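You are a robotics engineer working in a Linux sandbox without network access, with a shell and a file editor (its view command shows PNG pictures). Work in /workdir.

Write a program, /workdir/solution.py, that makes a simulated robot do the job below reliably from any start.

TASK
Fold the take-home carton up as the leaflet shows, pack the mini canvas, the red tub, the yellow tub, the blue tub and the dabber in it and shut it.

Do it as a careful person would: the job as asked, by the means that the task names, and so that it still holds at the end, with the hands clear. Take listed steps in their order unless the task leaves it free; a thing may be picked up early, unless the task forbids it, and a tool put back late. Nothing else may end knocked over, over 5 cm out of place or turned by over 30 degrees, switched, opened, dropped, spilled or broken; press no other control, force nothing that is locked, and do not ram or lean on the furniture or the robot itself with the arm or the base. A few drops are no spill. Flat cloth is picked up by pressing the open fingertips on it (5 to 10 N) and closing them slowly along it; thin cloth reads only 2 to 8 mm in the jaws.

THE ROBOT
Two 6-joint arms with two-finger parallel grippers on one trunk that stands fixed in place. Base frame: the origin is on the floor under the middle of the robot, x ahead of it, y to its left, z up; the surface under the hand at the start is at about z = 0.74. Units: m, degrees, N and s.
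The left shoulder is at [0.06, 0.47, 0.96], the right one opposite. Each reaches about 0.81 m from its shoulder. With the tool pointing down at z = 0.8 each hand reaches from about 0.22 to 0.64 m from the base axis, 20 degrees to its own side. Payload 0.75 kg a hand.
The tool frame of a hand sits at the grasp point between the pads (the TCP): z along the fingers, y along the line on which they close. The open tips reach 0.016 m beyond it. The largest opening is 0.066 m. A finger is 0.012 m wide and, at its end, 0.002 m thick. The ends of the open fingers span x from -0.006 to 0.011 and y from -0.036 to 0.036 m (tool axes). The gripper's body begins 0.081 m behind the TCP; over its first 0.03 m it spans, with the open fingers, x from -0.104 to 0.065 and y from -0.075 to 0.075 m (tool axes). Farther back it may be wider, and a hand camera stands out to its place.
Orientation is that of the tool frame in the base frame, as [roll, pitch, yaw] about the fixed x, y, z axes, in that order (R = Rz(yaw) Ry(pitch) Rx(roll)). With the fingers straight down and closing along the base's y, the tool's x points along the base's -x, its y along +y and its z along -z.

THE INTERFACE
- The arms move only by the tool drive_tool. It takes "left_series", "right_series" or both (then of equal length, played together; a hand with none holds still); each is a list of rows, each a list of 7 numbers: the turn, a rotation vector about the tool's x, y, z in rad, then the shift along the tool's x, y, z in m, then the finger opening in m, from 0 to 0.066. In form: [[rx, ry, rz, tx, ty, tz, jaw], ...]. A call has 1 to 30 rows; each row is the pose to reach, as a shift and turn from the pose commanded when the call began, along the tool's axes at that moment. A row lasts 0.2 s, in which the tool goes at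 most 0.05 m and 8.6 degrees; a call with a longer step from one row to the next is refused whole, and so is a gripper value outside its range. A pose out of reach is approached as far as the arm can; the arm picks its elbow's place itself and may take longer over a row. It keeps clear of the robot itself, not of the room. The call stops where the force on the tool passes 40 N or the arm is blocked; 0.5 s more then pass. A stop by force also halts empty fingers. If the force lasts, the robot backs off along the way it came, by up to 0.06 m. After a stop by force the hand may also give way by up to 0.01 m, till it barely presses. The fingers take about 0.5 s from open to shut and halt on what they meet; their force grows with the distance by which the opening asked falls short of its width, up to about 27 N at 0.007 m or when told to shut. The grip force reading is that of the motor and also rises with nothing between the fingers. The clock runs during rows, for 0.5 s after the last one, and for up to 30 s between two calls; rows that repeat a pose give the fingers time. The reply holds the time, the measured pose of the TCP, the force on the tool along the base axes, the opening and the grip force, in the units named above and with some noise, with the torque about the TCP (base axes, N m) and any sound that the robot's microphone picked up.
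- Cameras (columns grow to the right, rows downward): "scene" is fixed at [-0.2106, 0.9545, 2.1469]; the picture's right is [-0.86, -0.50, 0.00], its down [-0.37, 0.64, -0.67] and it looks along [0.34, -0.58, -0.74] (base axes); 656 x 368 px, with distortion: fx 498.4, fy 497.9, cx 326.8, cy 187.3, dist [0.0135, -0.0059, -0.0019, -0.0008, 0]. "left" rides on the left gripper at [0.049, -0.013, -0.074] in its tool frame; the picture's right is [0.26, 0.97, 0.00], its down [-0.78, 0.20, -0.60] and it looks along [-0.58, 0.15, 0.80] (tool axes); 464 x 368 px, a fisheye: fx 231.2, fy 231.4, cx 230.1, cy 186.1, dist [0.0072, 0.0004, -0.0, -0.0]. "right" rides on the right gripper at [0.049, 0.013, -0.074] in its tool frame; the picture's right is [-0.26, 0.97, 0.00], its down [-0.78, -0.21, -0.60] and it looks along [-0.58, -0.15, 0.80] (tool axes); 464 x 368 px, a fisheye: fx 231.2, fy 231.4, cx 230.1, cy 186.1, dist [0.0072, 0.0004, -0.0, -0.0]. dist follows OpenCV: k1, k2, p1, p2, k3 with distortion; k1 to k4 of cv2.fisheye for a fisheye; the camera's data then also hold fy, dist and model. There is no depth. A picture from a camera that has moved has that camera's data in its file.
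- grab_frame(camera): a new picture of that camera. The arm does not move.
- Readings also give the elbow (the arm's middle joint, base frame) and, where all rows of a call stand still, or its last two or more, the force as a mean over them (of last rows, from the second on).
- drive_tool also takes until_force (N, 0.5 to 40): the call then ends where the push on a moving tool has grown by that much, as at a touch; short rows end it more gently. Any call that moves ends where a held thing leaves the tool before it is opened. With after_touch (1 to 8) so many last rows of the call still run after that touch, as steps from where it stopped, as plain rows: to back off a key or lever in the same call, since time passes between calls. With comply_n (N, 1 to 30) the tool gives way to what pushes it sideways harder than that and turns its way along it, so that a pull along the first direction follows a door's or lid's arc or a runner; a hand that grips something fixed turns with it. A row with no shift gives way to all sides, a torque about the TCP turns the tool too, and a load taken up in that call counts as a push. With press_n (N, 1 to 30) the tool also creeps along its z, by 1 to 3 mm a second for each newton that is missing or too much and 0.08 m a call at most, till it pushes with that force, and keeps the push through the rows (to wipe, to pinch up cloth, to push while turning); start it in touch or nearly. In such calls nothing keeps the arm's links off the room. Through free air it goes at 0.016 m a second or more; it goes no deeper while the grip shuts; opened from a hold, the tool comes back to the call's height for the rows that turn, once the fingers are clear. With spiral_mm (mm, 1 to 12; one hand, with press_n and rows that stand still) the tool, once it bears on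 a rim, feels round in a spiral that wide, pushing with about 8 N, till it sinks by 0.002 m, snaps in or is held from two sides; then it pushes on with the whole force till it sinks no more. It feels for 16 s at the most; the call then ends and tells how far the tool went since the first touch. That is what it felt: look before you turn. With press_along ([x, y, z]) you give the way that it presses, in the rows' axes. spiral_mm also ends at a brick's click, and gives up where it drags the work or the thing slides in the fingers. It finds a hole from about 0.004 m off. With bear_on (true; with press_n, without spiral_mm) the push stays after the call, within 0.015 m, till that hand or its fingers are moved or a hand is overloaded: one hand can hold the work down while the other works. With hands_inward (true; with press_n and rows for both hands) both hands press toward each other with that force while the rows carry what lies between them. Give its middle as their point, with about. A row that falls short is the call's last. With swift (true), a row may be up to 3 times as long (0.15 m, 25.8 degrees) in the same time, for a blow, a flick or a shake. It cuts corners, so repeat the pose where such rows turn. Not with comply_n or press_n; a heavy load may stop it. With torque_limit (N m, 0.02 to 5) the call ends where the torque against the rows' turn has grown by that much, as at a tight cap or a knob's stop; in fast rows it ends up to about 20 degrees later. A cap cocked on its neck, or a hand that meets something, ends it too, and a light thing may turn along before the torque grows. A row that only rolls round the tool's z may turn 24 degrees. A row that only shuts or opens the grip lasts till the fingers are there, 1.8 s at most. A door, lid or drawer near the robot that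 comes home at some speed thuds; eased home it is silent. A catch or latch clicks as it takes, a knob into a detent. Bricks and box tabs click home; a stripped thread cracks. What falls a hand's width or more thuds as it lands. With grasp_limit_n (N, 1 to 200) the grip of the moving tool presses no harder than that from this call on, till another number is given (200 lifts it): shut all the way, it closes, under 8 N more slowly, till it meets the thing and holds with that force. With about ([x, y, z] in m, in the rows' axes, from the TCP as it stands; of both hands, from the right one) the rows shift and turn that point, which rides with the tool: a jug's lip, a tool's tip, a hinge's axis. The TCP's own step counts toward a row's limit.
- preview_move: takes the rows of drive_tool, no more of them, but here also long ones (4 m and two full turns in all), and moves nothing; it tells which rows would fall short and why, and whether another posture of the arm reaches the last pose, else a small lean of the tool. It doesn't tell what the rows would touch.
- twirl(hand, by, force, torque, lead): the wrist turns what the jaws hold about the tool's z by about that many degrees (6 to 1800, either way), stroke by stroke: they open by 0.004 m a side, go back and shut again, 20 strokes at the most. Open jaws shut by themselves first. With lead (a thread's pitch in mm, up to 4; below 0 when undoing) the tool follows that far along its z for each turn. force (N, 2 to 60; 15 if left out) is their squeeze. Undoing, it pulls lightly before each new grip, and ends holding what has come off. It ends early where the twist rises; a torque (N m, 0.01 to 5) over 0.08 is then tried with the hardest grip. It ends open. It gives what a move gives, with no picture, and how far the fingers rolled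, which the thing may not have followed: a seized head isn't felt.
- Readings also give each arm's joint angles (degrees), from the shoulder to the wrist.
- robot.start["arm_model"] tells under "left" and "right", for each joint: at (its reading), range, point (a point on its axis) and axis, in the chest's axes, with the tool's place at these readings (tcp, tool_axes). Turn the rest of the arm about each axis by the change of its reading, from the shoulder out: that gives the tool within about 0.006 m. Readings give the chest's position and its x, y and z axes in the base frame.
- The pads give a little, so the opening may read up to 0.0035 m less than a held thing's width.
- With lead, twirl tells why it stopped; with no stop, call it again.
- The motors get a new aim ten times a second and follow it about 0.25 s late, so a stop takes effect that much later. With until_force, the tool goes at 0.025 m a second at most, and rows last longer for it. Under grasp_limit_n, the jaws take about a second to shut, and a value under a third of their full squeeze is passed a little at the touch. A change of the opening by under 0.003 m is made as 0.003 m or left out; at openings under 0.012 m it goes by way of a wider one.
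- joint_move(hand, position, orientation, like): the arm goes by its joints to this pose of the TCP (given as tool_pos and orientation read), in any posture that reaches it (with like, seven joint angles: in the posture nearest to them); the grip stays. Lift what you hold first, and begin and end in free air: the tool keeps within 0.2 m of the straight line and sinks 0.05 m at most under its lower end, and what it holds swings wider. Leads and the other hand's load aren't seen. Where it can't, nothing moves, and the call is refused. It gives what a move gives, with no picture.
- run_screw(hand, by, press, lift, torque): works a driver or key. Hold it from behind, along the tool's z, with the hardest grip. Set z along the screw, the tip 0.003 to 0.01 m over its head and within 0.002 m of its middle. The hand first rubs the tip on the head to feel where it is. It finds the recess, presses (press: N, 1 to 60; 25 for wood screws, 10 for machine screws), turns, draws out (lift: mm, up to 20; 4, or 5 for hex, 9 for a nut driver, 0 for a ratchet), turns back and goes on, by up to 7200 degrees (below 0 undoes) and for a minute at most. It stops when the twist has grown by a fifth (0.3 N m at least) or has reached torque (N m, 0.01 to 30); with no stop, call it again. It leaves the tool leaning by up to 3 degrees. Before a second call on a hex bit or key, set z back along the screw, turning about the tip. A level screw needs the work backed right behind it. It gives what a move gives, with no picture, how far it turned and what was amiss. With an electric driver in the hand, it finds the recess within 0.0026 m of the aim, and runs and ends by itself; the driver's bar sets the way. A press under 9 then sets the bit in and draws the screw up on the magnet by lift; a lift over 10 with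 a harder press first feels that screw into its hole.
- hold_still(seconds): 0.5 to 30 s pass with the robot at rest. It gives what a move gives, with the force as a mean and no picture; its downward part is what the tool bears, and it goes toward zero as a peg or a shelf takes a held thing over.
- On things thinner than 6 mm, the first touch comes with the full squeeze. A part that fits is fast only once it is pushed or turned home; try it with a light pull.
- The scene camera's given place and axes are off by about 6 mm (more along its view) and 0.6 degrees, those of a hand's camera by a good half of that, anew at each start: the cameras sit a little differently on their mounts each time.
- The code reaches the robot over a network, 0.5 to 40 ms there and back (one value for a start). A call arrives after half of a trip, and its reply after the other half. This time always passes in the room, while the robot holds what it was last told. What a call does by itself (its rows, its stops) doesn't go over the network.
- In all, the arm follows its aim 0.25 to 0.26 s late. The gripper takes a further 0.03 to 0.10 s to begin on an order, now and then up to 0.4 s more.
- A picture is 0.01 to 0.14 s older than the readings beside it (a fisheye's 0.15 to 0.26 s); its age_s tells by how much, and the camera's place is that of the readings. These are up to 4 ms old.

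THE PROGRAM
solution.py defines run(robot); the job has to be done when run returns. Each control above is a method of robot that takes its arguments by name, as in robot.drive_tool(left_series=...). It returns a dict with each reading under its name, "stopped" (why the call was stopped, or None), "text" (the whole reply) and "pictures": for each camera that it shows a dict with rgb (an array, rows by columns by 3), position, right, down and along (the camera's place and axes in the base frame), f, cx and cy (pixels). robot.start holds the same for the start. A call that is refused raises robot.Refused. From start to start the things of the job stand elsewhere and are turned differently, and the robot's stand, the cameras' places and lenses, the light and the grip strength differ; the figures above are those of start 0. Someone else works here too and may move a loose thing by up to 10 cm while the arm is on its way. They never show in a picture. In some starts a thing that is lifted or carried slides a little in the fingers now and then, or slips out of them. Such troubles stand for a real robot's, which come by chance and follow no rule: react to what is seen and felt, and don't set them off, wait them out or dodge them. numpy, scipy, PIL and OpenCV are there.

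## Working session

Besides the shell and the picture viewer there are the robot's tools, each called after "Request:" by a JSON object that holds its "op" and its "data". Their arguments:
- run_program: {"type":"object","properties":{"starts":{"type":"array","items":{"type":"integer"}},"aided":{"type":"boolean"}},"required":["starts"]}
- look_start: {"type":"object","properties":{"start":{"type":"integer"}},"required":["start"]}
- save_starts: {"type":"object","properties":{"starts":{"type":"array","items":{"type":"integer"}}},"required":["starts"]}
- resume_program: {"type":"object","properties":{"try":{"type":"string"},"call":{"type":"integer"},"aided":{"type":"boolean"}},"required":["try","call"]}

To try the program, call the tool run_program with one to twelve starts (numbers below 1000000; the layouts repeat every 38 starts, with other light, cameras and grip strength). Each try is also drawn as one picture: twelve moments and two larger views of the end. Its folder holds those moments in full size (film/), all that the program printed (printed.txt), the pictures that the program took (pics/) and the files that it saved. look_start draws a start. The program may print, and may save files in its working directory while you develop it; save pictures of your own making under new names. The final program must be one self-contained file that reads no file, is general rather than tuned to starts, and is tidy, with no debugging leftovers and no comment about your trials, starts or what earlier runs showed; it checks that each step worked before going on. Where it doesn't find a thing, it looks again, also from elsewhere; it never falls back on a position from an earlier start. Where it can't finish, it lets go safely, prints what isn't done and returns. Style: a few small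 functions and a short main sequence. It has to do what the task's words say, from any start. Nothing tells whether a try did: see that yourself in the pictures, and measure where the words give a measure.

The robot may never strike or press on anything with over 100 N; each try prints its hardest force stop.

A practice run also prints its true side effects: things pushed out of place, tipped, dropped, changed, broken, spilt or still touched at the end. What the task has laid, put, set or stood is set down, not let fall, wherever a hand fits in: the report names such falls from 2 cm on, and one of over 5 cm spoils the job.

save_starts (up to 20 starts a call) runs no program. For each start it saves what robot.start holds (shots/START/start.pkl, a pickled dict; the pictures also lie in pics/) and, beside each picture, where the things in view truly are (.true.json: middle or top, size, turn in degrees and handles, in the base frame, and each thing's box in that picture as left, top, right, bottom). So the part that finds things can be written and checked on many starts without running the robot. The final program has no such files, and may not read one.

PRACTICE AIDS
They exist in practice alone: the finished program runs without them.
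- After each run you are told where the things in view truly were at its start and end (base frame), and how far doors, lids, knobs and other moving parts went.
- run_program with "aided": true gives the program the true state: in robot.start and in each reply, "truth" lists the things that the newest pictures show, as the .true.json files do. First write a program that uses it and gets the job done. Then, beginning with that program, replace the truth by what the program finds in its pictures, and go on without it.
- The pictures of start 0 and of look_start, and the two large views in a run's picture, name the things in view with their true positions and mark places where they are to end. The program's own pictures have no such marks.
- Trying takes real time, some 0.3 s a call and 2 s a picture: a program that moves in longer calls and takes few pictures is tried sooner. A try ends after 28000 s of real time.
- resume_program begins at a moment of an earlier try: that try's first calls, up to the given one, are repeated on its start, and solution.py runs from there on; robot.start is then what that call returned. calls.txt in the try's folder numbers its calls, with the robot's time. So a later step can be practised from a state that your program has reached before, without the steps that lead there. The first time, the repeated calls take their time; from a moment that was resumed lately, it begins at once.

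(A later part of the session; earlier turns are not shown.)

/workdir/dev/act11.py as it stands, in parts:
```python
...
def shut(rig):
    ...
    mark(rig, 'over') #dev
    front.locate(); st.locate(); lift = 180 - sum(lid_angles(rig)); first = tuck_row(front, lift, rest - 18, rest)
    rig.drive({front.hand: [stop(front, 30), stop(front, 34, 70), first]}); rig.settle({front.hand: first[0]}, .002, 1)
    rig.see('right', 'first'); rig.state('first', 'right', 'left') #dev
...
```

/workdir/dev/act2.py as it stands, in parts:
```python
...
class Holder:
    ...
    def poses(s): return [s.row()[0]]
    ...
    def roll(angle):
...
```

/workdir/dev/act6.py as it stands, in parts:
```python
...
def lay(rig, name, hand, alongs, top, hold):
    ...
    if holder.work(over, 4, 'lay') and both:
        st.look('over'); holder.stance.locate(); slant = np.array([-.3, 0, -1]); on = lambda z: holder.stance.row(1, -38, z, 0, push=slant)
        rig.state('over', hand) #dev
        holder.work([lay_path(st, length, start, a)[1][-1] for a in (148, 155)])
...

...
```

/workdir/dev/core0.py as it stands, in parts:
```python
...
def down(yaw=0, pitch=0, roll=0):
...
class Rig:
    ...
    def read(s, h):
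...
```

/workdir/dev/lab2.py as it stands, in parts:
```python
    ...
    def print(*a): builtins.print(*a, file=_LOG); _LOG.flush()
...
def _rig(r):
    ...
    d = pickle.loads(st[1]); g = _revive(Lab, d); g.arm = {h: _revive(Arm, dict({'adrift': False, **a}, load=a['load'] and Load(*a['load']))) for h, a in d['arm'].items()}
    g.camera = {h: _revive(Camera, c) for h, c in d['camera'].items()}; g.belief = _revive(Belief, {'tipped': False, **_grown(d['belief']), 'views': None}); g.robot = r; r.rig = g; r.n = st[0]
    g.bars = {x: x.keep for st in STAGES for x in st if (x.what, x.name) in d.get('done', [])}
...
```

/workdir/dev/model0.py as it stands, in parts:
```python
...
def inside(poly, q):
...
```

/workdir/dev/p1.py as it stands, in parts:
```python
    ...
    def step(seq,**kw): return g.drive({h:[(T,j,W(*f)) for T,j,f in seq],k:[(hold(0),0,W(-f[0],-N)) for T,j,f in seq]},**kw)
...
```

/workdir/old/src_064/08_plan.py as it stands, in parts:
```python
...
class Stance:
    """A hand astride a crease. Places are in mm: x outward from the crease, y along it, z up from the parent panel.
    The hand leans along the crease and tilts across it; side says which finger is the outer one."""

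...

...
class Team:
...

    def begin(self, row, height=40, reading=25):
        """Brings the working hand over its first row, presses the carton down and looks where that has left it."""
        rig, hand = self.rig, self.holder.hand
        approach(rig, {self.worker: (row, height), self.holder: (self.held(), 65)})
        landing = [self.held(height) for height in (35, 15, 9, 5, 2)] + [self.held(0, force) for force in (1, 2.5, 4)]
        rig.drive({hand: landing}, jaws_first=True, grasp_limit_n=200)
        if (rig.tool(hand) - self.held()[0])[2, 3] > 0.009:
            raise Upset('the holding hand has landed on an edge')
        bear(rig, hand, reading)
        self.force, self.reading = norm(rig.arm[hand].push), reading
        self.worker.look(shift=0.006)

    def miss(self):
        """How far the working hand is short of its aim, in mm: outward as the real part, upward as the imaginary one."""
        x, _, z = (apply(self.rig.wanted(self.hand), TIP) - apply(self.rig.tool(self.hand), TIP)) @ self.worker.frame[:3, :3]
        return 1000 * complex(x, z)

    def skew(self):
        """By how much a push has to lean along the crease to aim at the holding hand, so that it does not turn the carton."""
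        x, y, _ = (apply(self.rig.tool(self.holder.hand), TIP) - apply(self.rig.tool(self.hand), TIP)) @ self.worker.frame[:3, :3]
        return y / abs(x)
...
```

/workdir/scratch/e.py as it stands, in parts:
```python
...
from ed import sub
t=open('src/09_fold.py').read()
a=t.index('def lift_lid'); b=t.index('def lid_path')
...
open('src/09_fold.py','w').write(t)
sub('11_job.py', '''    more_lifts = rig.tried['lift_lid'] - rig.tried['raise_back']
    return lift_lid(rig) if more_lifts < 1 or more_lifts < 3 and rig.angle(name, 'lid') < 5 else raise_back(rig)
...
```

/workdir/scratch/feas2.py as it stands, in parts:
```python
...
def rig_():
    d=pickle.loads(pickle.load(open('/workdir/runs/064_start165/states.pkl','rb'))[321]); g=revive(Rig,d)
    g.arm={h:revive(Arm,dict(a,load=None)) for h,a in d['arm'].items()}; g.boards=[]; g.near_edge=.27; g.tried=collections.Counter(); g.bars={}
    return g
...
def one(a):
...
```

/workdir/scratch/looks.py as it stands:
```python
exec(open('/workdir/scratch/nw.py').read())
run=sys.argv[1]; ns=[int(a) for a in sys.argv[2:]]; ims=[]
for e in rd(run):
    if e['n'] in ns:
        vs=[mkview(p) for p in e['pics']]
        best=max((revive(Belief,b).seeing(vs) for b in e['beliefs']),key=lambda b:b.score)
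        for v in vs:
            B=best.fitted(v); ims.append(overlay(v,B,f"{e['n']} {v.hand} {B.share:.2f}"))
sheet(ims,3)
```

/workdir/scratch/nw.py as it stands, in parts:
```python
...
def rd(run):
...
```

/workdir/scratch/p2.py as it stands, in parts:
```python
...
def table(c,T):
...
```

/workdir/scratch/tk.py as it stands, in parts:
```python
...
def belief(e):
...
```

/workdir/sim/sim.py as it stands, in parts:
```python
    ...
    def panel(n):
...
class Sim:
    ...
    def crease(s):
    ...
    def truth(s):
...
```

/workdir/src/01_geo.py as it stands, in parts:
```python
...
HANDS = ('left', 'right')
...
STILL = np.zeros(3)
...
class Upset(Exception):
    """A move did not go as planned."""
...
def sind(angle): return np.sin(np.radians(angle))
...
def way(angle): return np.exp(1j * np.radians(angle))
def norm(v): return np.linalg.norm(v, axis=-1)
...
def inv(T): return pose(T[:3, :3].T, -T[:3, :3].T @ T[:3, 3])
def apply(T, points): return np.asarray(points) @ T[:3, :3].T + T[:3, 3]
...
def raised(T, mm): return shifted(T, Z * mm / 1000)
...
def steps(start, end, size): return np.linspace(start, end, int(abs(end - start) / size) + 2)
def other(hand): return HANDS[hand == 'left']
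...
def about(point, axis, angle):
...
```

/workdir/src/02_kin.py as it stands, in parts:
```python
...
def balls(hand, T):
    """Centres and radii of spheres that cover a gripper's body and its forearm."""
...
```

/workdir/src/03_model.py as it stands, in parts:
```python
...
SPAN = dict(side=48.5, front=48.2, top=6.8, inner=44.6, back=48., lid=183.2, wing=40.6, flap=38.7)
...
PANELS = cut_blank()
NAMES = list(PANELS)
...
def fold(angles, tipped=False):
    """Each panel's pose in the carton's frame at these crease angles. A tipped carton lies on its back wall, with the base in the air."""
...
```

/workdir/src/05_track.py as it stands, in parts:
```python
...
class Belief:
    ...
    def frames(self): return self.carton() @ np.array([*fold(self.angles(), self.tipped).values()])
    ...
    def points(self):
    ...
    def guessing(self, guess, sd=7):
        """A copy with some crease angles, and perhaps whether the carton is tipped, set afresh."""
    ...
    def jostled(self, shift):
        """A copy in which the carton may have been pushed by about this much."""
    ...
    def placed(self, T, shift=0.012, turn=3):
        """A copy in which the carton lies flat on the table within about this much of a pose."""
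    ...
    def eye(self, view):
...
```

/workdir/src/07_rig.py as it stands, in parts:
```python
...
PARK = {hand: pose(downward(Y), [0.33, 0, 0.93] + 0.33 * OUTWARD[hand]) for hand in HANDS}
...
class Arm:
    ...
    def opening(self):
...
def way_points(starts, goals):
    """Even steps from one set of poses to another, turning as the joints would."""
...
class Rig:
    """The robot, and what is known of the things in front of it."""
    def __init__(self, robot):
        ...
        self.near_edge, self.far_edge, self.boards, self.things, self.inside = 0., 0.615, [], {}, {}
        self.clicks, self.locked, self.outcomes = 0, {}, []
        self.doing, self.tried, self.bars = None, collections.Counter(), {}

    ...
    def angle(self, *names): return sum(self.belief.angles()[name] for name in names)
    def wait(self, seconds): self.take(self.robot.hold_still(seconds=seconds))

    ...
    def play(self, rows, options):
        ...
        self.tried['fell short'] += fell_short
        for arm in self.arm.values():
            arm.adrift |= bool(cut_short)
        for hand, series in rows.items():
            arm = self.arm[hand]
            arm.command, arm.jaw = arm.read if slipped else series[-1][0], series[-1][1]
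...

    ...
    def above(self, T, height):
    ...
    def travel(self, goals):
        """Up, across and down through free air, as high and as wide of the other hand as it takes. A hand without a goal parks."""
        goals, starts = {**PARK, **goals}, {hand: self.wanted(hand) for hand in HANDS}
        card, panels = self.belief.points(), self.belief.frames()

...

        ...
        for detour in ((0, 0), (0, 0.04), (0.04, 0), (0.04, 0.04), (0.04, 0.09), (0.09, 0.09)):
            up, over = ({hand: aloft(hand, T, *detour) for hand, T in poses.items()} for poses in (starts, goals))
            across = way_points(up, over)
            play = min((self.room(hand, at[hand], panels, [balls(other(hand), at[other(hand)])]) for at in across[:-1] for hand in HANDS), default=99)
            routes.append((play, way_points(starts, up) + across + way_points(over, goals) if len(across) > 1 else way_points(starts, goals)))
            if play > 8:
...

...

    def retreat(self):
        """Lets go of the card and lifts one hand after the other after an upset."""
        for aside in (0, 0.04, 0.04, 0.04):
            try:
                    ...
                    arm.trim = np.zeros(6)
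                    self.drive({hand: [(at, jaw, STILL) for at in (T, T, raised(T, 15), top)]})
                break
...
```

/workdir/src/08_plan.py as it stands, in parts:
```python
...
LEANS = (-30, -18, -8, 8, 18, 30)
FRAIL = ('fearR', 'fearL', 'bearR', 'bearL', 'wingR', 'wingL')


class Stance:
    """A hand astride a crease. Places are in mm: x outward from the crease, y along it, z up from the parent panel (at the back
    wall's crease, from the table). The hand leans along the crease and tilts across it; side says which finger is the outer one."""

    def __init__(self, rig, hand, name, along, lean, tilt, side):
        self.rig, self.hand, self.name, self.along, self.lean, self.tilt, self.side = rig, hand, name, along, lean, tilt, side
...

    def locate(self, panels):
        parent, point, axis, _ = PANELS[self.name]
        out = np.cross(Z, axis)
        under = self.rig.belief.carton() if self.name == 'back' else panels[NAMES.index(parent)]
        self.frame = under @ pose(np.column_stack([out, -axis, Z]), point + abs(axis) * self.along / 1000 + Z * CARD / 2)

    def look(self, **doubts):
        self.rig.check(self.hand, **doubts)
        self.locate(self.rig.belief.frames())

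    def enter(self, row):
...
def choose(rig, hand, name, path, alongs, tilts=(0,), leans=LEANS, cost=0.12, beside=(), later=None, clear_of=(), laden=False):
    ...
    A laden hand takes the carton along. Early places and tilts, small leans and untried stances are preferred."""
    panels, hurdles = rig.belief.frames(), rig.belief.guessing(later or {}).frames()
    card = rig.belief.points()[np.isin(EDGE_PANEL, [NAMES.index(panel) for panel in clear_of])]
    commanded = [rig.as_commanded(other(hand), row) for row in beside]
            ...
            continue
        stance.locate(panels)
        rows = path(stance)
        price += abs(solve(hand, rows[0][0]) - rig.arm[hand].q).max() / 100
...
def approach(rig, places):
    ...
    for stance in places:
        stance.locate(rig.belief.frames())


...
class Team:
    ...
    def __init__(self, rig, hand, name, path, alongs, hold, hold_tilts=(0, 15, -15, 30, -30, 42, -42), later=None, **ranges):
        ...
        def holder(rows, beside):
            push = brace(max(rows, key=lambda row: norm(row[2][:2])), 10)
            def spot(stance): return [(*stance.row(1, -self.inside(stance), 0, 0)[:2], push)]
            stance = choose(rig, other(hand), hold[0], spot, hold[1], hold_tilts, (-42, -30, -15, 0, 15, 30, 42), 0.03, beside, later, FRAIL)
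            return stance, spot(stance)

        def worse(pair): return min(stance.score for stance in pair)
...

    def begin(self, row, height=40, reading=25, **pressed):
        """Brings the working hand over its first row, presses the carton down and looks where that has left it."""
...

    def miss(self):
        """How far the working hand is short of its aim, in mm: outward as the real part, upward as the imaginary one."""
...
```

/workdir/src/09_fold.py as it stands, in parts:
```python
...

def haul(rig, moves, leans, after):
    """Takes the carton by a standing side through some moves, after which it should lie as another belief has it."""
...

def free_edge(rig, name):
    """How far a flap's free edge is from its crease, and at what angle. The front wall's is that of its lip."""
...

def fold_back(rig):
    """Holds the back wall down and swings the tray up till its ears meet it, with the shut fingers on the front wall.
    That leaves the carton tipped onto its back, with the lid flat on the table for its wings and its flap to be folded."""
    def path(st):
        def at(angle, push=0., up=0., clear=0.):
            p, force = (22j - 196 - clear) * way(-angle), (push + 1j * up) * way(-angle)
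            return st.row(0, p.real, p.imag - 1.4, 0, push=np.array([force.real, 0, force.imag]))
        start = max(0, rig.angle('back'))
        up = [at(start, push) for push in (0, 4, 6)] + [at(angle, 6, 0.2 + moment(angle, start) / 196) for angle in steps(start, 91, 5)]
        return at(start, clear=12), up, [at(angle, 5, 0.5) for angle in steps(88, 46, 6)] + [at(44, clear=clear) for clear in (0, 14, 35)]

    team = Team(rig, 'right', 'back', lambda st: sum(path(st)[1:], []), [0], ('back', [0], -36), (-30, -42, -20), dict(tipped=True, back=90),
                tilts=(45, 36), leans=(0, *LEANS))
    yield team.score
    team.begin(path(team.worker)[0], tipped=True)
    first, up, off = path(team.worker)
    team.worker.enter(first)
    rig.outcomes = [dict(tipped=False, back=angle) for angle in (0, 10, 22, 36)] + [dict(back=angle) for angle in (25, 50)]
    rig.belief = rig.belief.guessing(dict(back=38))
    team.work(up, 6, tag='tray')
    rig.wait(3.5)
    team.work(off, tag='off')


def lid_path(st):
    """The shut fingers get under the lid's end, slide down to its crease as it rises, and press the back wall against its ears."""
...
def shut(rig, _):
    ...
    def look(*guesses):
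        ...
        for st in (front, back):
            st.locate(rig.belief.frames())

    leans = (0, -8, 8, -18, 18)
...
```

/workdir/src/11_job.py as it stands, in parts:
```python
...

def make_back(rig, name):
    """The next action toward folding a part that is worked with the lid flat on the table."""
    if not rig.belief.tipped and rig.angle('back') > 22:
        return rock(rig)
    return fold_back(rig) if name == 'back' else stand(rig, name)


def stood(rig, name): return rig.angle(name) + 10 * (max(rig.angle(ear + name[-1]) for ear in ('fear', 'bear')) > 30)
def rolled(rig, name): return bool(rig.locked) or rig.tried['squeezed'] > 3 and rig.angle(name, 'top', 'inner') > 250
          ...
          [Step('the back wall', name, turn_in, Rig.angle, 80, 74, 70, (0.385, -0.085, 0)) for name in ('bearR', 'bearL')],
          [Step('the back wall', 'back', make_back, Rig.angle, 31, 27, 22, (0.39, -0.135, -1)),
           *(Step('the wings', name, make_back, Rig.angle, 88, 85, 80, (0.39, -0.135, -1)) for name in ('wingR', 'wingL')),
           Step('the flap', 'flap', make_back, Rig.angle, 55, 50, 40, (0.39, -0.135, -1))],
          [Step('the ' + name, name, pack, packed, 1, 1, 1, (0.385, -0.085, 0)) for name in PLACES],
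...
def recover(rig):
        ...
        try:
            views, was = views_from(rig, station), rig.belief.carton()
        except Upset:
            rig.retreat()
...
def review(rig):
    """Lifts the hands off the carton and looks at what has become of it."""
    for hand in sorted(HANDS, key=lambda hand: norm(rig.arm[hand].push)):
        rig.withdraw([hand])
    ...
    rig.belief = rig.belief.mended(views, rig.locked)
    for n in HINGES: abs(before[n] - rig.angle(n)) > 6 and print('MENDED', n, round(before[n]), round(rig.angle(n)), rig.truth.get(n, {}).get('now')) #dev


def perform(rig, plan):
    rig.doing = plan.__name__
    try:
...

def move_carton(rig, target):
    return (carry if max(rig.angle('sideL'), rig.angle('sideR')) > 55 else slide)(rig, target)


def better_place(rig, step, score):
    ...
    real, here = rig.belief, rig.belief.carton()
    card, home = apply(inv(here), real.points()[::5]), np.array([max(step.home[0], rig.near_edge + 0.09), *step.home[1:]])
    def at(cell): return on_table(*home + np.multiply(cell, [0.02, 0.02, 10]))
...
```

Request:
{"op": "resume_program", "data": {"try": "064_start165", "call": 321, "aided": true}}

```text
start 165: the program ran to its end; ended at 456 s after 23 calls; force stops 0; side effects: none; picture: runs/070_start165/film.png
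truly, at the start (base frame, m): take-home carton middle [0.433, -0.133, 0.741], turned 15.0 degrees; mini canvas middle [0.462, -0.443, 0.754], turned -117.0 degrees; take-home carton inside top [0.433, -0.131, 0.743], turned 15.0 degrees; red tub middle [0.326, 0.466, 0.756], turned -173.0 degrees; yellow tub middle [0.335, 0.395, 0.756], turned -133.0 degrees; blue tub middle [0.344, 0.323, 0.756], turned -93.0 degrees; dabber middle [0.362, -0.386, 0.754], turned -27.0 degrees; take-home carton lid middle [0.372, 0.096, 0.741], turned to 0.0 degrees (shut 90.0, open 0.0); take-home carton lid flap middle [0.344, 0.203, 0.741], turned to 0.0 degrees (shut 90.0, open 0.0); take-home carton left lid wing middle [0.269, 0.072, 0.741], turned to 0.0 degrees (shut 90.0, open 0.0); take-home carton left side middle [0.321, -0.162, 0.741], turned to 0.0 degrees (shut 90.0, open 0.0); take-home carton right lid wing middle [0.474, 0.126, 0.741], turned to 0.0 degrees (shut 90.0, open 0.0); take-home carton back wall middle [0.402, -0.016, 0.741], turned to -0.0 degrees (shut 90.0, open 0.0); take-home carton left front ear middle [0.353, -0.281, 0.741], turned to -0.0 degrees (shut 90.0, open 0.0); take-home carton left back ear middle [0.29, -0.046, 0.741], turned to 0.0 degrees (shut 90.0, open 0.0); take-home carton front wall middle [0.464, -0.249, 0.741], turned to -0.0 degrees (shut 90.0, open 0.0)
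truly, at the end (base frame, m): take-home carton middle [0.431, -0.108, 0.741], turned 4.0 degrees; mini canvas middle [0.462, -0.443, 0.754], turned -117.0 degrees; take-home carton inside top [0.431, -0.106, 0.743], turned 4.0 degrees; red tub middle [0.326, 0.466, 0.756], turned -173.0 degrees; dabber middle [0.362, -0.386, 0.754], turned -27.0 degrees; take-home carton lid flap middle [0.407, 0.21, 0.857], turned to -0.0 degrees (shut 90.0, open 0.0); tub board middle [0.344, 0.388, 0.749], turned -173.0 degrees; take-home carton left front ear middle [0.375, -0.206, 0.766], turned to 89.6 degrees (shut 90.0, open 0.0); take-home carton wall top middle [0.438, -0.201, 0.79], turned to 81.2 degrees (shut 90.0, open 0.0); canvas board middle [0.409, -0.416, 0.749], turned -117.0 degrees; take-home carton front wall middle [0.438, -0.205, 0.766], turned to 89.5 degrees (shut 90.0, open 0.0); take-home carton inner wall middle [0.438, -0.197, 0.767], turned to 97.8 degrees (shut 90.0, open 0.0); take-home carton left lid wing middle [0.309, 0.106, 0.808], turned to 0.0 degrees (shut 90.0, open 0.0); take-home carton lid middle [0.414, 0.112, 0.807], turned to -1.9 degrees (shut 90.0, open 0.0); take-home carton left side middle [0.339, -0.115, 0.766], turned to 88.8 degrees (shut 90.0, open 0.0); take-home carton right lid wing middle [0.52, 0.122, 0.808], turned to 0.0 degrees (shut 90.0, open 0.0)
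truly, parts that move: take-home carton lid turns from 90 (shut) to 0 (open) degrees: 0 at the start, -1.9 to 0.2 on the way, -1.9 at the end; take-home carton lid flap turns from 90 (shut) to 0 (open) degrees: 0 at the start, 0 to 0 on the way, -0 at the end; take-home carton left lid wing turns from 90 (shut) to 0 (open) degrees: 0 at the start, 0 to 0 on the way, 0 at the end; take-home carton left side turns from 90 (shut) to 0 (open) degrees: 0 at the start, 0 to 141.6 on the way, 88.8 at the end; take-home carton right lid wing turns from 90 (shut) to 0 (open) degrees: 0 at the start, 0 to 0 on the way, 0 at the end; take-home carton back wall turns from 90 (shut) to 0 (open) degrees: -0 at the start, -0.1 to 87.8 on the way, 33.8 at the end; take-home carton left front ear turns from 90 (shut) to 0 (open) degrees: -0 at the start, -14.7 to 137.4 on the way, 89.6 at the end; take-home carton left back ear turns from 90 (shut) to 0 (open) degrees: 0 at the start, -14.7 to 172 on the way, 93.7 at the end
```

```bash
cd /workdir; cat runs/070_start165/log.txt | cut -c1-250
```

```text
DONE 1 0
== mark 321 back
ACT back fold_back 10.3
 stances back r along 0 lean 0 tilt 45 side 1 score 14.3; back l along 0 lean 0 tilt -42 side 1 score 10.3;
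 see 326 rl 0.82 0.78x186 0.82x357 top+9 inner-8
 see 330 r 0.74 0.74x184 top+8 inner-7
 #333 tray /13 | r [-3 -91 59] e[-3 2 3] F[2 -5 -4] gap 0.0/17 | hold 27 | front=90 back=9 | [0.431, -0.107, 0.757] 4.0 9
 #334 tray /13 | r [-1 -45 140] e[-1 -1 -0] F[1 -6 -1] gap 0.0/17 | hold 25 | back=33 | [0.43, -0.093, 0.794] 4.0 33
 #335 tray /13 | r [-0 43 192] e[-0 3 2] F[-7 -8 11] gap 0.0/17 | hold 24 | back=63 | [0.427, -0.056, 0.828] 4.0 63
 #336 tray /13 | r [-0 126 198] e[-0 5 1] F[-7 -4 11] gap 0.0/16 | hold 24 | back=88 | [0.424, -0.016, 0.838] 4.0 88
 #338 off /13 | r [-3 -57 177] e[-3 -3 -1] F[7 3 -2] gap 0.0/16 | hold 24 | back=32 | [0.43, -0.094, 0.793] 4.0 32
 see 342 lr 0.70 0.73x188 0.70x439 top+9 inner-8 back-23
WRONG 342 {'back': -23}
ERROR Traceback (most recent call last):
  File "solution.py", line 2036, in run
    work_through(g, [x for x in stage if g.bars.get(x) != -99]); print('DONE', k, round(g.robot.clock))
    ~~~~~~~~~~~~^^^^^^^^^^^^^^^^^^^^^^^^^^^^^^^^^^^^^^^^^^^^^^^
  File "solution.py", line 1897, in work_through
    attempt(rig, step)
    ~~~~~~~^^^^^^^^^^^
  File "solution.py", line 1882, in attempt
    perform(rig, plan)
    ~~~~~~~^^^^^^^^^^^
  File "solution.py", line 1829, in perform
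    rig.report() #dev
    ~~~~~~~~~~^^
  File "solution.py", line 1990, in report
    print(f'  -> {s.robot.n} t={s.robot.clock:.0f}', C[:2, 3].round(3), round(yaw_of(C)), *out, 'tipped' * s.belief.tipped, f"tilt {s.truth.get('carton', {}).get('tilt')}" * (a['back'] > 5))
                                                                                                                            ~~~~~~~~~~~~~~~~~~~~~~~~~~~~~~~~~~~~~~~~~~~~~~~~^~~~~~~~~~~~~~~~~
TypeError: can't multiply sequence by non-int of type 'numpy.bool'

== mark 342 end
```

View /workdir/runs/070_start165/film.png

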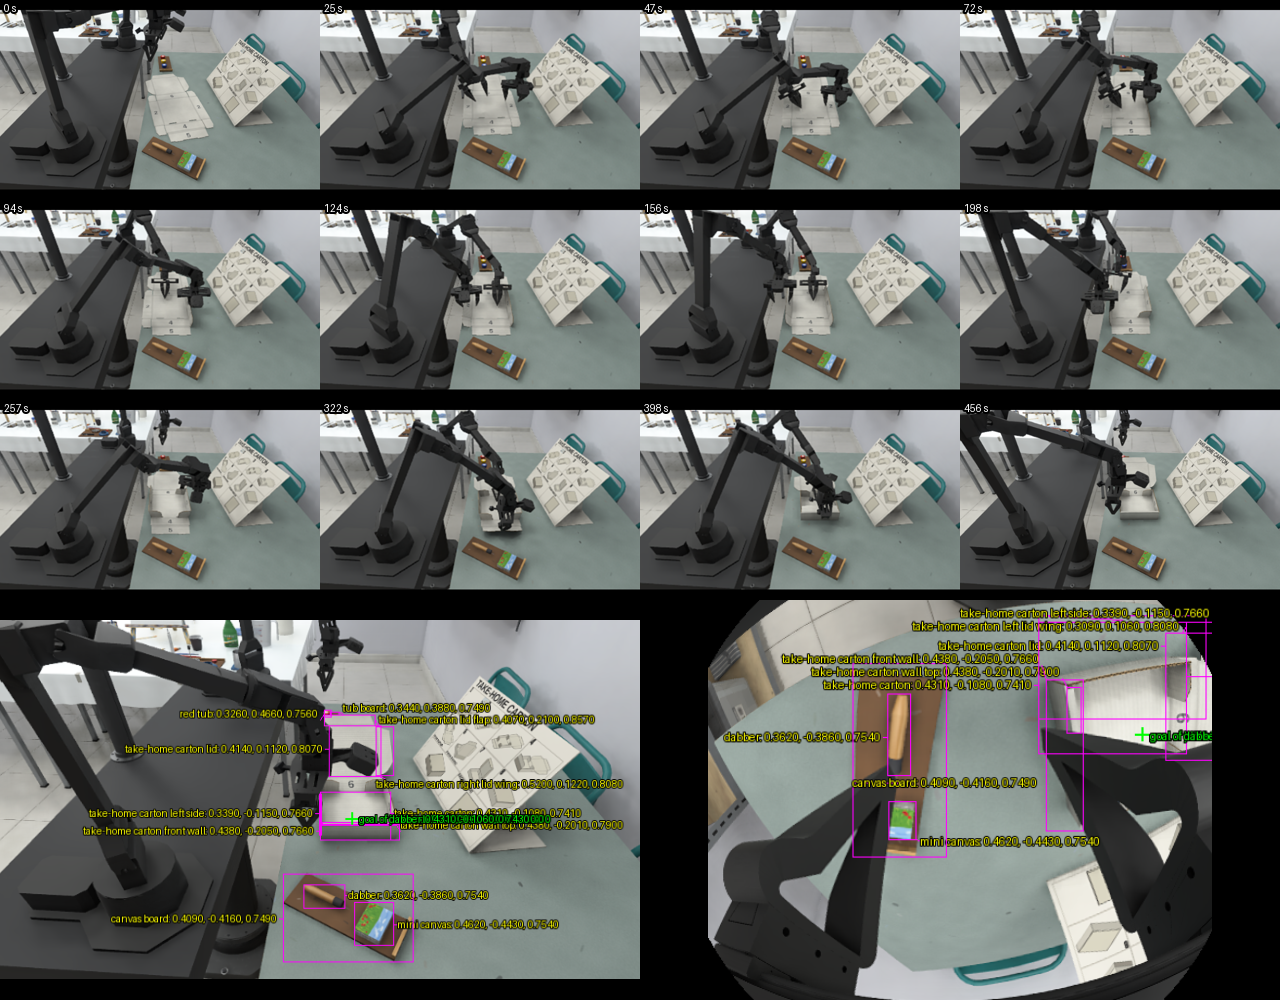

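```bash
cd /workdir; sed -i "s/\* (a\['back'\] > 5))/* int(a['back'] > 5))/" dev/lab2.py; python3 - <<'E'
exec(open('/workdir/scratch/nw.py').read())
def com(angles):
    F=fold(angles); m=[];c=[]
    for n in NAMES:
        o=PANELS[n][3]; x,y=o.T; cr=x*np.roll(y,-1)-np.roll(x,-1)*y; A=cr.sum()/2
        cx=((x+np.roll(x,-1))*cr).sum()/6/A; cy=((y+np.roll(y,-1))*cr).sum()/6/A
        m.append(abs(A)); c.append(apply(F[n],[cx,cy,.0014]))
    return np.average(c,0,m),sum(m)
for b in (20,30,35,40,45,50):
  for w in (0,1):
    c,m=com({**TRAY,'bearL':94,'bearR':94,'back':b,'wingL':92*w,'wingR':92*w,'flap':60*w}); print(b,w,(c*1000).round(1),round(m,4),'tips at',round(np.degrees(np.arctan2(.0965-c[1],c[2])),1))
for e in rd('070_start165'):
    print(e['n'],{k:(v.get('now'),v.get('tilt'),v['centre']) for k,v in e['truth'].items() if k in('carton','back','lid')})
E
python3 scratch/looks.py 070_start165 342
```

```text
20 0 [ 0.  80.5 28.8] 0.1394 tips at 29.1
20 1 [ 0.  79.3 30.8] 0.1394 tips at 29.1
30 0 [ 0.  76.4 37.6] 0.1394 tips at 28.2
30 1 [ 0.  74.9 39.4] 0.1394 tips at 28.8
35 0 [ 0.  73.7 41.7] 0.1394 tips at 28.6
35 1 [ 0.  72.1 43.4] 0.1394 tips at 29.4
40 0 [ 0.  70.8 45.6] 0.1394 tips at 29.4
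40 1 [ 0.  69.  47.1] 0.1394 tips at 30.3
45 0 [ 0.  67.5 49.2] 0.1394 tips at 30.5
45 1 [ 0.  65.5 50.6] 0.1394 tips at 31.5
50 0 [ 0.  63.9 52.5] 0.1394 tips at 31.9
50 1 [ 0.  61.8 53.7] 0.1394 tips at 32.8
326 {'carton': (None, 0, [0.431, -0.108, 0.742]), 'back': (-0.0, None, [0.422, 0.013, 0.741]), 'lid': (0.0, None, [0.413, 0.128, 0.741])}
330 {'carton': (None, 0, [0.431, -0.108, 0.741]), 'back': (-0.0, None, [0.422, 0.012, 0.741]), 'lid': (0.1, None, [0.414, 0.127, 0.742])}
342 {'carton': (None, 0, [0.431, -0.109, 0.741]), 'back': (33.8, None, [0.422, 0.007, 0.755]), 'lid': (-0.6, None, [0.415, 0.104, 0.819])}
```

View /workdir/scratch/a.png

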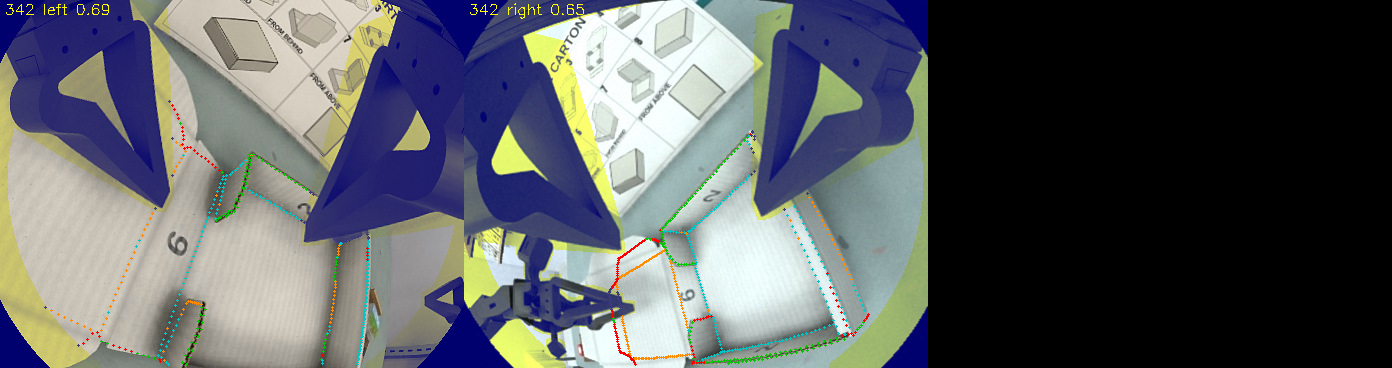

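```bash
cd /workdir; python3 - <<'E'
import sys,re; sys.path.insert(0,'scratch'); from ed import sub
# --- stances
sub('08_plan.py','''z up from the parent panel (at the back
    wall's crease, from the table). The hand leans along the crease and tilts across it; side says which finger is the outer one."""''','''z up from the parent panel.
    The hand leans along the crease and tilts across it; side says which finger is the outer one."""''')
sub('08_plan.py','''    def locate(self, panels):
''','''    def locate(self):
''')
sub('08_plan.py','''        under = self.rig.belief.carton() if self.name == 'back' else panels[NAMES.index(parent)]
''','''        under = as_worked(self.rig, self.name).frames()[NAMES.index(parent)]
''')
sub('08_plan.py',"        self.locate(self.rig.belief.frames())\n","        self.locate()\n")
sub('08_plan.py',"        stance.locate(panels)\n","        stance.locate()\n")
sub('08_plan.py',"        stance.locate(rig.belief.frames())\n","        stance.locate()\n")
sub('09_fold.py',"            st.locate(rig.belief.frames())\n","            st.locate()\n")
sub('08_plan.py','''FRAIL = ('fearR', 'fearL', 'bearR', 'bearL', 'wingR', 'wingL')
''','''FRAIL = ('fearR', 'fearL', 'bearR', 'bearL', 'wingR', 'wingL')
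OF_LID = ('lid', 'wingR', 'wingL', 'flap')


def as_worked(rig, name):
    """The carton as it lies for work at a crease. For those of the lid, the lid is held flat on the table."""
    return rig.belief.guessing(dict(tipped=True, lid=0), 0.2) if name in OF_LID else rig.belief
''')
sub('08_plan.py','''    panels, hurdles = rig.belief.frames(), rig.belief.guessing(later or {}).frames()
    card = rig.belief.points()[np.isin(''','''    hurdles = as_worked(rig, name).guessing(later or {}).frames()
    card = as_worked(rig, name).points()[np.isin(''')
sub('08_plan.py','''            def spot(stance): return [(*stance.row(1, -self.inside(stance), 0, 0)[:2], push)]
''','''            def spot(stance):
                T = stance.row(1, -self.inside(stance), 0, 0)[0]
                return [(T, 0, push)] + [(raised(T, rig.over_lid()), 0, STILL)] * (name in OF_LID)
''')
sub('08_plan.py',"            return stance, spot(stance)\n","            return stance, spot(stance)[:1]\n")
s=open('src/08_plan.py').read()
a=s.index('    def begin(self, row'); b=s.index('    def miss(self)')
s=s[:a]+'''    def begin(self, row, height=40, reading=25):
        """Brings the working hand over its first row, presses the carton down and looks where that has left it.
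        Pressing on a raised lid tips the carton onto its back, so the working hand waits for that."""
        rig, hand, tips = self.rig, self.holder.hand, self.worker.name in OF_LID
        approach(rig, {self.holder: (self.held(), rig.over_lid())} if tips else {self.worker: (row, height), self.holder: (self.held(), 65)})
        landing = [self.held(height) for height in (35, 15, 9, 5, 2)] + [self.held(0, force) for force in (1, 2.5, 4)]
        rig.drive({hand: landing}, jaws_first=True, grasp_limit_n=200)
        if (rig.tool(hand) - self.held()[0])[2, 3] > 0.009:
            raise Upset('the holding hand has landed on an edge')
        if tips:
            rig.on_lid, rig.belief = hand, as_worked(rig, 'lid').guessing(dict(back=rig.angle('back')), 3)
            rig.travel({self.hand: rig.above(row[0], height)})
            rig.tried[self.worker.key] += 1
            s = self.worker #dev
            print(f' stances {s.name} {s.hand[0]} along {s.along:.0f} lean {s.lean} tilt {s.tilt} side {s.side} score {s.score:.1f};') #dev
        bear(rig, hand, reading)
        self.force, self.reading = norm(rig.arm[hand].push), reading
        self.worker.look(shift=0.006)

'''+s[b:]
open('src/08_plan.py','w').write(s)

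# --- rig
sub('07_rig.py',"self.clicks, self.locked, self.outcomes = 0, {}, []","self.clicks, self.locked, self.outcomes, self.on_lid = 0, {}, [], None")
sub('07_rig.py','''    def wait(self, seconds)''','''    def over_lid(self): return 65 + 165 * sind(max(0, self.angle('back')))
    def free(self): return [hand for hand in HANDS if hand != self.on_lid]
    def wait(self, seconds)''')
sub('07_rig.py','''as it takes. A hand without a goal parks."""
        goals, starts = {**PARK, **goals}, {hand: self.wanted(hand) for hand in HANDS}
''','''as it takes. A hand without a goal parks,
        unless it holds the lid down."""
        goals, starts = {hand: goals.get(hand, PARK[hand]) for hand in self.free()}, {hand: self.wanted(hand) for hand in HANDS}
''')
sub('07_rig.py','''            up, over = ({hand: aloft(hand, T, *detour) for hand, T in poses.items()} for poses in (starts, goals))
            across = way_points(up, over)
            play = min((self.room(hand, at[hand], panels, [balls(other(hand), at[other(hand)])]) for at in across[:-1] for hand in HANDS), default=99)
''','''            up, over = ({hand: aloft(hand, poses[hand], *detour) for hand in goals} for poses in (starts, goals))
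            across = way_points(up, over)
            play = min((self.room(hand, at[hand], panels, [balls(other(hand), {**starts, **at}[other(hand)])])
                        for at in across[:-1] for hand in goals), default=99)
''')
sub('07_rig.py','''        for arm in self.arm.values():
            arm.trim = np.zeros(6)
        self.drive({hand: [(at[hand], arm.opening(), STILL) for at in route] for hand, arm in self.arm.items()}, 0.1, 22, swift=True)
''','''        for hand in goals:
            self.arm[hand].trim = np.zeros(6)
        self.drive({hand: [(at[hand], self.arm[hand].opening(), STILL) for at in route] for hand in goals}, 0.1, 22, swift=True)
''')
sub('07_rig.py','''    def retreat(self):
        """Lets go of the card and lifts one hand after the other after an upset."""
''','''    def let_up(self):
        """Parks the free hand and slowly lifts the one that holds the lid down. As a rule, the carton rocks back onto its base."""
        hand = self.on_lid
        try:
            self.travel({})
        finally:
            self.on_lid, self.belief = None, self.belief.guessing(dict(tipped=False, back=self.angle('back') + 1, lid=-1), 2.5)
        self.drive({hand: [(raised(self.wanted(hand), mm), 0, STILL) for mm in (0, self.over_lid())]}, 0.02)

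    def retreat(self):
        """Lets go of the card and lifts one hand after the other after an upset. One that holds the lid down only eases off."""
''')
sub('07_rig.py',"for at in (T, T, raised(T, 15), top)]})","for at in (T, T, raised(T, 15), top)[:3 + (hand != self.on_lid)]]})")

# --- actions
s=open('src/09_fold.py').read()
a=s.index('def fold_back(rig):'); b=s.index('def lid_path(')
s=s[:a]+'''def fold_back(rig):
    """Holds the back wall down and swings the tray up against it, with the shut fingers on the front wall, so that no other crease
    can give way."""
    def path(st):
        def at(angle, push=0., up=0., clear=0.):
            p, force = (17j - 195 - clear) * way(-angle) - SPAN['back'], (push + 1j * up) * way(-angle)
            return st.row(0, p.real, p.imag - 1.4, 0, push=np.array([force.real, 0, force.imag]))
        start = max(0, rig.angle('back'))
        up = [at(start, push) for push in (0, 5, 9, 9)] + [at(angle, 9, moment(angle, start) / 195) for angle in steps(start, 93, 5)]
        return at(start, clear=14), up, [at(angle, 6) for angle in steps(88, 42, 6)] + [at(40, clear=clear) for clear in (0, 14, 35)]

    team = Team(rig, 'right', 'lid', lambda st: sum(path(st)[1:], []), [0], ('lid', [0], 12), (-30, -42, -20), dict(back=90), tilts=(45, 36), leans=(0, *LEANS))
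    yield team.score
    team.begin(path(team.worker)[0])
    first, up, off = path(team.worker)
    team.worker.enter(first)
    expect(rig, 'back', 0, 12, 24, 46)
    rig.belief = rig.belief.guessing(dict(back=35))
    team.work(up, 6, tag='tray')
    rig.wait(3.5)
    team.work(off, tag='off')


'''+s[b:]
a=s.index('def haul('); b=s.index('def free_edge(')
s=s[:a]+'''def haul(rig, moves, after):
    """Takes the carton by a standing side through some moves, after which it should lie as another belief has it."""
    def path(st):
        over = [moved(move, grip_row(st, 26)) for move in moves()]
        return [grip_row(st, 26, 30)], [grip_row(st, 26)] * 2, over, [moved(moves()[-1], grip_row(st, 26, 30, clear)) for clear in (0, 40)]

    st = max((choose(rig, hand, name, lambda st: sum(path(st), []), [along], cost=0.05, laden=True) for name in ('sideL', 'sideR')
              if rig.angle(name) > 55 for hand, along in (('right', 20), ('left', 45))), key=lambda st: st.score)
    yield st.score
    approach(rig, {st: (path(st)[0][0], 40)})
    first, grip, over, off = path(st)
    st.enter(first[0])
    rig.outcomes = [dict(tipped=True) if rig.belief.tipped else {}]
    rig.drive({st.hand: grip}, grasp_limit_n=16)
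    rig.drive({st.hand: over}, 0.015, 3)
    rig.belief = after()
    rig.drive({st.hand: off})


def carry(rig, target):
    """Draws the carton over the table."""
    def moves():
        move = target @ inv(rig.belief.carton())
        return raised(np.eye(4), 3), raised(move, 3), move

    return haul(rig, moves, lambda: rig.belief.placed(target))


def set_on_base(rig):
    """Rocks a carton that has stayed tipped back onto its base."""
    def moves():
        carton = rig.belief.carton()
        return [carton @ about(*PANELS['back'][1:3], angle) @ inv(carton) for angle in steps(0, rig.angle('back'), 10)]

    return haul(rig, moves, lambda: rig.belief.jostled(0.008).guessing(dict(tipped=False)))


'''+s[b:]
open('src/09_fold.py','w').write(s)
sub('10_pack.py',"        return rock(rig)\n","        return set_on_base(rig)\n")

# --- job
s=open('src/11_job.py').read()
a=s.index('def make_back('); b=s.index('def stood(')
s=s[:a]+'''def make_back(rig, name):
    return fold_back(rig)


'''+s[b:]
open('src/11_job.py','w').write(s)
sub('11_job.py',"""'back', make_back, Rig.angle, 31, 27, 22, (0.39, -0.135, -1)),
           *(Step('the wings', name, make_back, Rig.angle, 88, 85, 80, (0.39, -0.135, -1)) for name in ('wingR', 'wingL')),
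           Step('the flap', 'flap', make_back,""","""'back', make_back, Rig.angle, 28, 24, 20, (0.39, -0.135, -1)),
           *(Step('the wings', name, stand, Rig.angle, 88, 85, 80, (0.39, -0.135, -1)) for name in ('wingR', 'wingL')),
           Step('the flap', 'flap', stand,""")
sub('11_job.py','''        try:
            views, was = views_from(''','''        try:
            if rig.on_lid:
                rig.let_up()
            views, was = views_from(''')
sub('11_job.py',"for hand in sorted(HANDS, key=lambda hand: norm(rig.arm[hand].push)):","for hand in sorted(rig.free(), key=lambda hand: norm(rig.arm[hand].push)):")
sub('11_job.py','''rig.truth.get(n, {}).get('now')) #dev
''','''rig.truth.get(n, {}).get('now')) #dev
    if rig.on_lid:
        rig.let_up()
        rig.check(*HANDS, guesses=({}, dict(tipped=True)), shift=0.004)
''')
sub('11_job.py','''def move_carton(rig, target):
''','''def move_carton(rig, target):
    if rig.belief.tipped:
        return set_on_base(rig)
''')
sub('11_job.py',"    card, home = apply(inv(here), real.points()[::5]),","    card, home = apply(inv(here), as_worked(rig, step.name if step.action is stand else None).points()[::5]),")
E
sed -i "s/g.robot = r; r.rig = g; r.n = st\[0\]/g.robot = r; r.rig = g; r.n = st[0]; g.on_lid = None/" dev/lab2.py
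sed -i "s/g.bars={}/g.bars={}; g.on_lid=None/" scratch/feas2.py
S="back=36"; time python3 scratch/feas2.py "dict($S);stand(g,'wingR')" "dict($S,wingR=52);stand(g,'wingR')" "dict($S,wingR=95);stand(g,'wingL')" "dict($S,wingR=95,wingL=52);stand(g,'wingL')" "dict($S,wingR=95,wingL=95);stand(g,'flap')" "dict($S,wingR=95,wingL=95,flap=48);stand(g,'flap')" "dict();fold_back(g)" "dict(back=38,tipped=True,wingL=95,wingR=95,flap=60);set_on_base(g)"; ./r.sh 064_start165 321 "dict(log=1,until=2600)"
```

```text
y (-0.19, -0.165, -0.14, -0.115, -0.09)
stand(g,'wingR')          |stand(g,'wingR')          |stand(g,'wingL')          |stand(g,'wingL')          |stand(g,'flap')           |stand(g,'flap')           
x0.37  -3w  2w  5h  5h  5h|x0.37   7h  8h  8h  8h  6w|x0.37   2w  1h  2w  2w -0w|x0.37  -1w -1w -1w -0w  0w|x0.37   7h  7h  7h  7h  7h|x0.37   6h  9w  9h  9h  9h
x0.39  -9w -2w  2w  5h  5h|x0.39   6w  8h  8h  8h  8h|x0.39   3h  3h  3h  3h  0w|x0.39   5h  5h  4w  6w  3h|x0.39   7h  7h  7h  7h  7h|x0.39   7h  7h  9h  9h  7h
x0.41 -39w -9w -3w  2w  4h|x0.41   5w  6w  8h  8h  8h|x0.41   3h  3h  3h -2h -3h|x0.41   5h  5h  4h  4w  5h|x0.41   7h  7h  7h  7h  6h|x0.41   7h  7h  6h  9h  5h
x0.43 -51w-39w-12w -3w  1w|x0.43   3w  6w  7w  8h  4h|x0.43   3h  3h -2h  0w -7w|x0.43   5h  4h  4h  6h  4h|x0.43   7h  7h  7h  7h  5h|x0.43   8w  7h  6h  6h  5h
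fold_back(g)              |set_on_base(g)            
x0.37  -4h -4h -4h -4h -4h|x0.37  14  14  14  14  14 
x0.39  -4h -4h -4h -4h -4h|x0.39  14  14  14  14  12 
x0.41  -4h -4h -4h -4h -4h|x0.41  14  14  14  14  12 
x0.43  -4h -4h -4h -4h -4h|x0.43  14  14  14  13  12 
real	0m48.045s
user	1m32.786s
sys	0m0.066s
```

Request:
{"op": "resume_program", "data": {"try": "064_start165", "call": 321, "aided": true}}

```text
start 165: the program ran to its end; ended at 874 s after 347 calls; force stops 0; side effects: none; picture: runs/071_start165/film.png
truly, at the start (base frame, m): take-home carton middle [0.433, -0.133, 0.741], turned 15.0 degrees; mini canvas middle [0.462, -0.443, 0.754], turned -117.0 degrees; take-home carton inside top [0.433, -0.131, 0.743], turned 15.0 degrees; red tub middle [0.326, 0.466, 0.756], turned -173.0 degrees; yellow tub middle [0.335, 0.395, 0.756], turned -133.0 degrees; blue tub middle [0.344, 0.323, 0.756], turned -93.0 degrees; dabber middle [0.362, -0.386, 0.754], turned -27.0 degrees; take-home carton lid middle [0.372, 0.096, 0.741], turned to 0.0 degrees (shut 90.0, open 0.0); take-home carton lid flap middle [0.344, 0.203, 0.741], turned to 0.0 degrees (shut 90.0, open 0.0); take-home carton left lid wing middle [0.269, 0.072, 0.741], turned to 0.0 degrees (shut 90.0, open 0.0); take-home carton left side middle [0.321, -0.162, 0.741], turned to 0.0 degrees (shut 90.0, open 0.0); take-home carton right lid wing middle [0.474, 0.126, 0.741], turned to 0.0 degrees (shut 90.0, open 0.0); take-home carton back wall middle [0.402, -0.016, 0.741], turned to -0.0 degrees (shut 90.0, open 0.0); take-home carton left front ear middle [0.353, -0.281, 0.741], turned to -0.0 degrees (shut 90.0, open 0.0); take-home carton left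 back ear middle [0.29, -0.046, 0.741], turned to 0.0 degrees (shut 90.0, open 0.0); take-home carton front wall middle [0.464, -0.249, 0.741], turned to -0.0 degrees (shut 90.0, open 0.0)
truly, at the end (base frame, m): take-home carton middle [0.381, -0.098, 0.741], turned 3.0 degrees; take-home carton inside top [0.381, -0.096, 0.743], turned 3.0 degrees; tub board middle [0.344, 0.388, 0.749], turned -173.0 degrees; take-home carton wall top middle [0.385, -0.191, 0.79], turned to 81.9 degrees (shut 90.0, open 0.0); canvas board middle [0.401, -0.414, 0.749], turned -117.0 degrees; take-home carton front wall middle [0.386, -0.194, 0.766], turned to 89.5 degrees (shut 90.0, open 0.0); take-home carton inner wall middle [0.385, -0.187, 0.767], turned to 97.2 degrees (shut 90.0, open 0.0); take-home carton lid middle [0.381, -0.091, 0.786], turned to 93.8 degrees (shut 90.0, open 0.0); take-home carton left side middle [0.289, -0.102, 0.766], turned to 89.5 degrees (shut 90.0, open 0.0); take-home carton left lid wing middle [0.295, -0.098, 0.767], turned to 94.3 degrees (shut 90.0, open 0.0); take-home carton right side middle [0.472, -0.093, 0.766], turned to 89.5 degrees (shut 90.0, open 0.0); take-home carton left back ear middle [0.312, -0.008, 0.766], turned to 90.5 degrees (shut 90.0, open 0.0); take-home carton back wall middle [0.376, 0.0, 0.766], turned to 88.2 degrees (shut 90.0, open 0.0)
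truly, parts that move: take-home carton lid turns from 90 (shut) to 0 (open) degrees: 0 at the start, -1.4 to 93.8 on the way, 93.8 at the end; take-home carton lid flap turns from 90 (shut) to 0 (open) degrees: 0 at the start, 0 to 119.5 on the way, 86.1 at the end; take-home carton left lid wing turns from 90 (shut) to 0 (open) degrees: 0 at the start, 0 to 172 on the way, 94.3 at the end; take-home carton left side turns from 90 (shut) to 0 (open) degrees: 0 at the start, 0 to 89.5 on the way, 89.5 at the end; take-home carton right lid wing turns from 90 (shut) to 0 (open) degrees: 0 at the start, 0 to 172 on the way, 95.6 at the end; take-home carton back wall turns from 90 (shut) to 0 (open) degrees: -0 at the start, -0 to 91.8 on the way, 88.2 at the end; take-home carton left front ear turns from 90 (shut) to 0 (open) degrees: -0 at the start, -0 to 90.8 on the way, 89.6 at the end; take-home carton left back ear turns from 90 (shut) to 0 (open) degrees: 0 at the start, 0 to 130.3 on the way, 90.5 at the end
```

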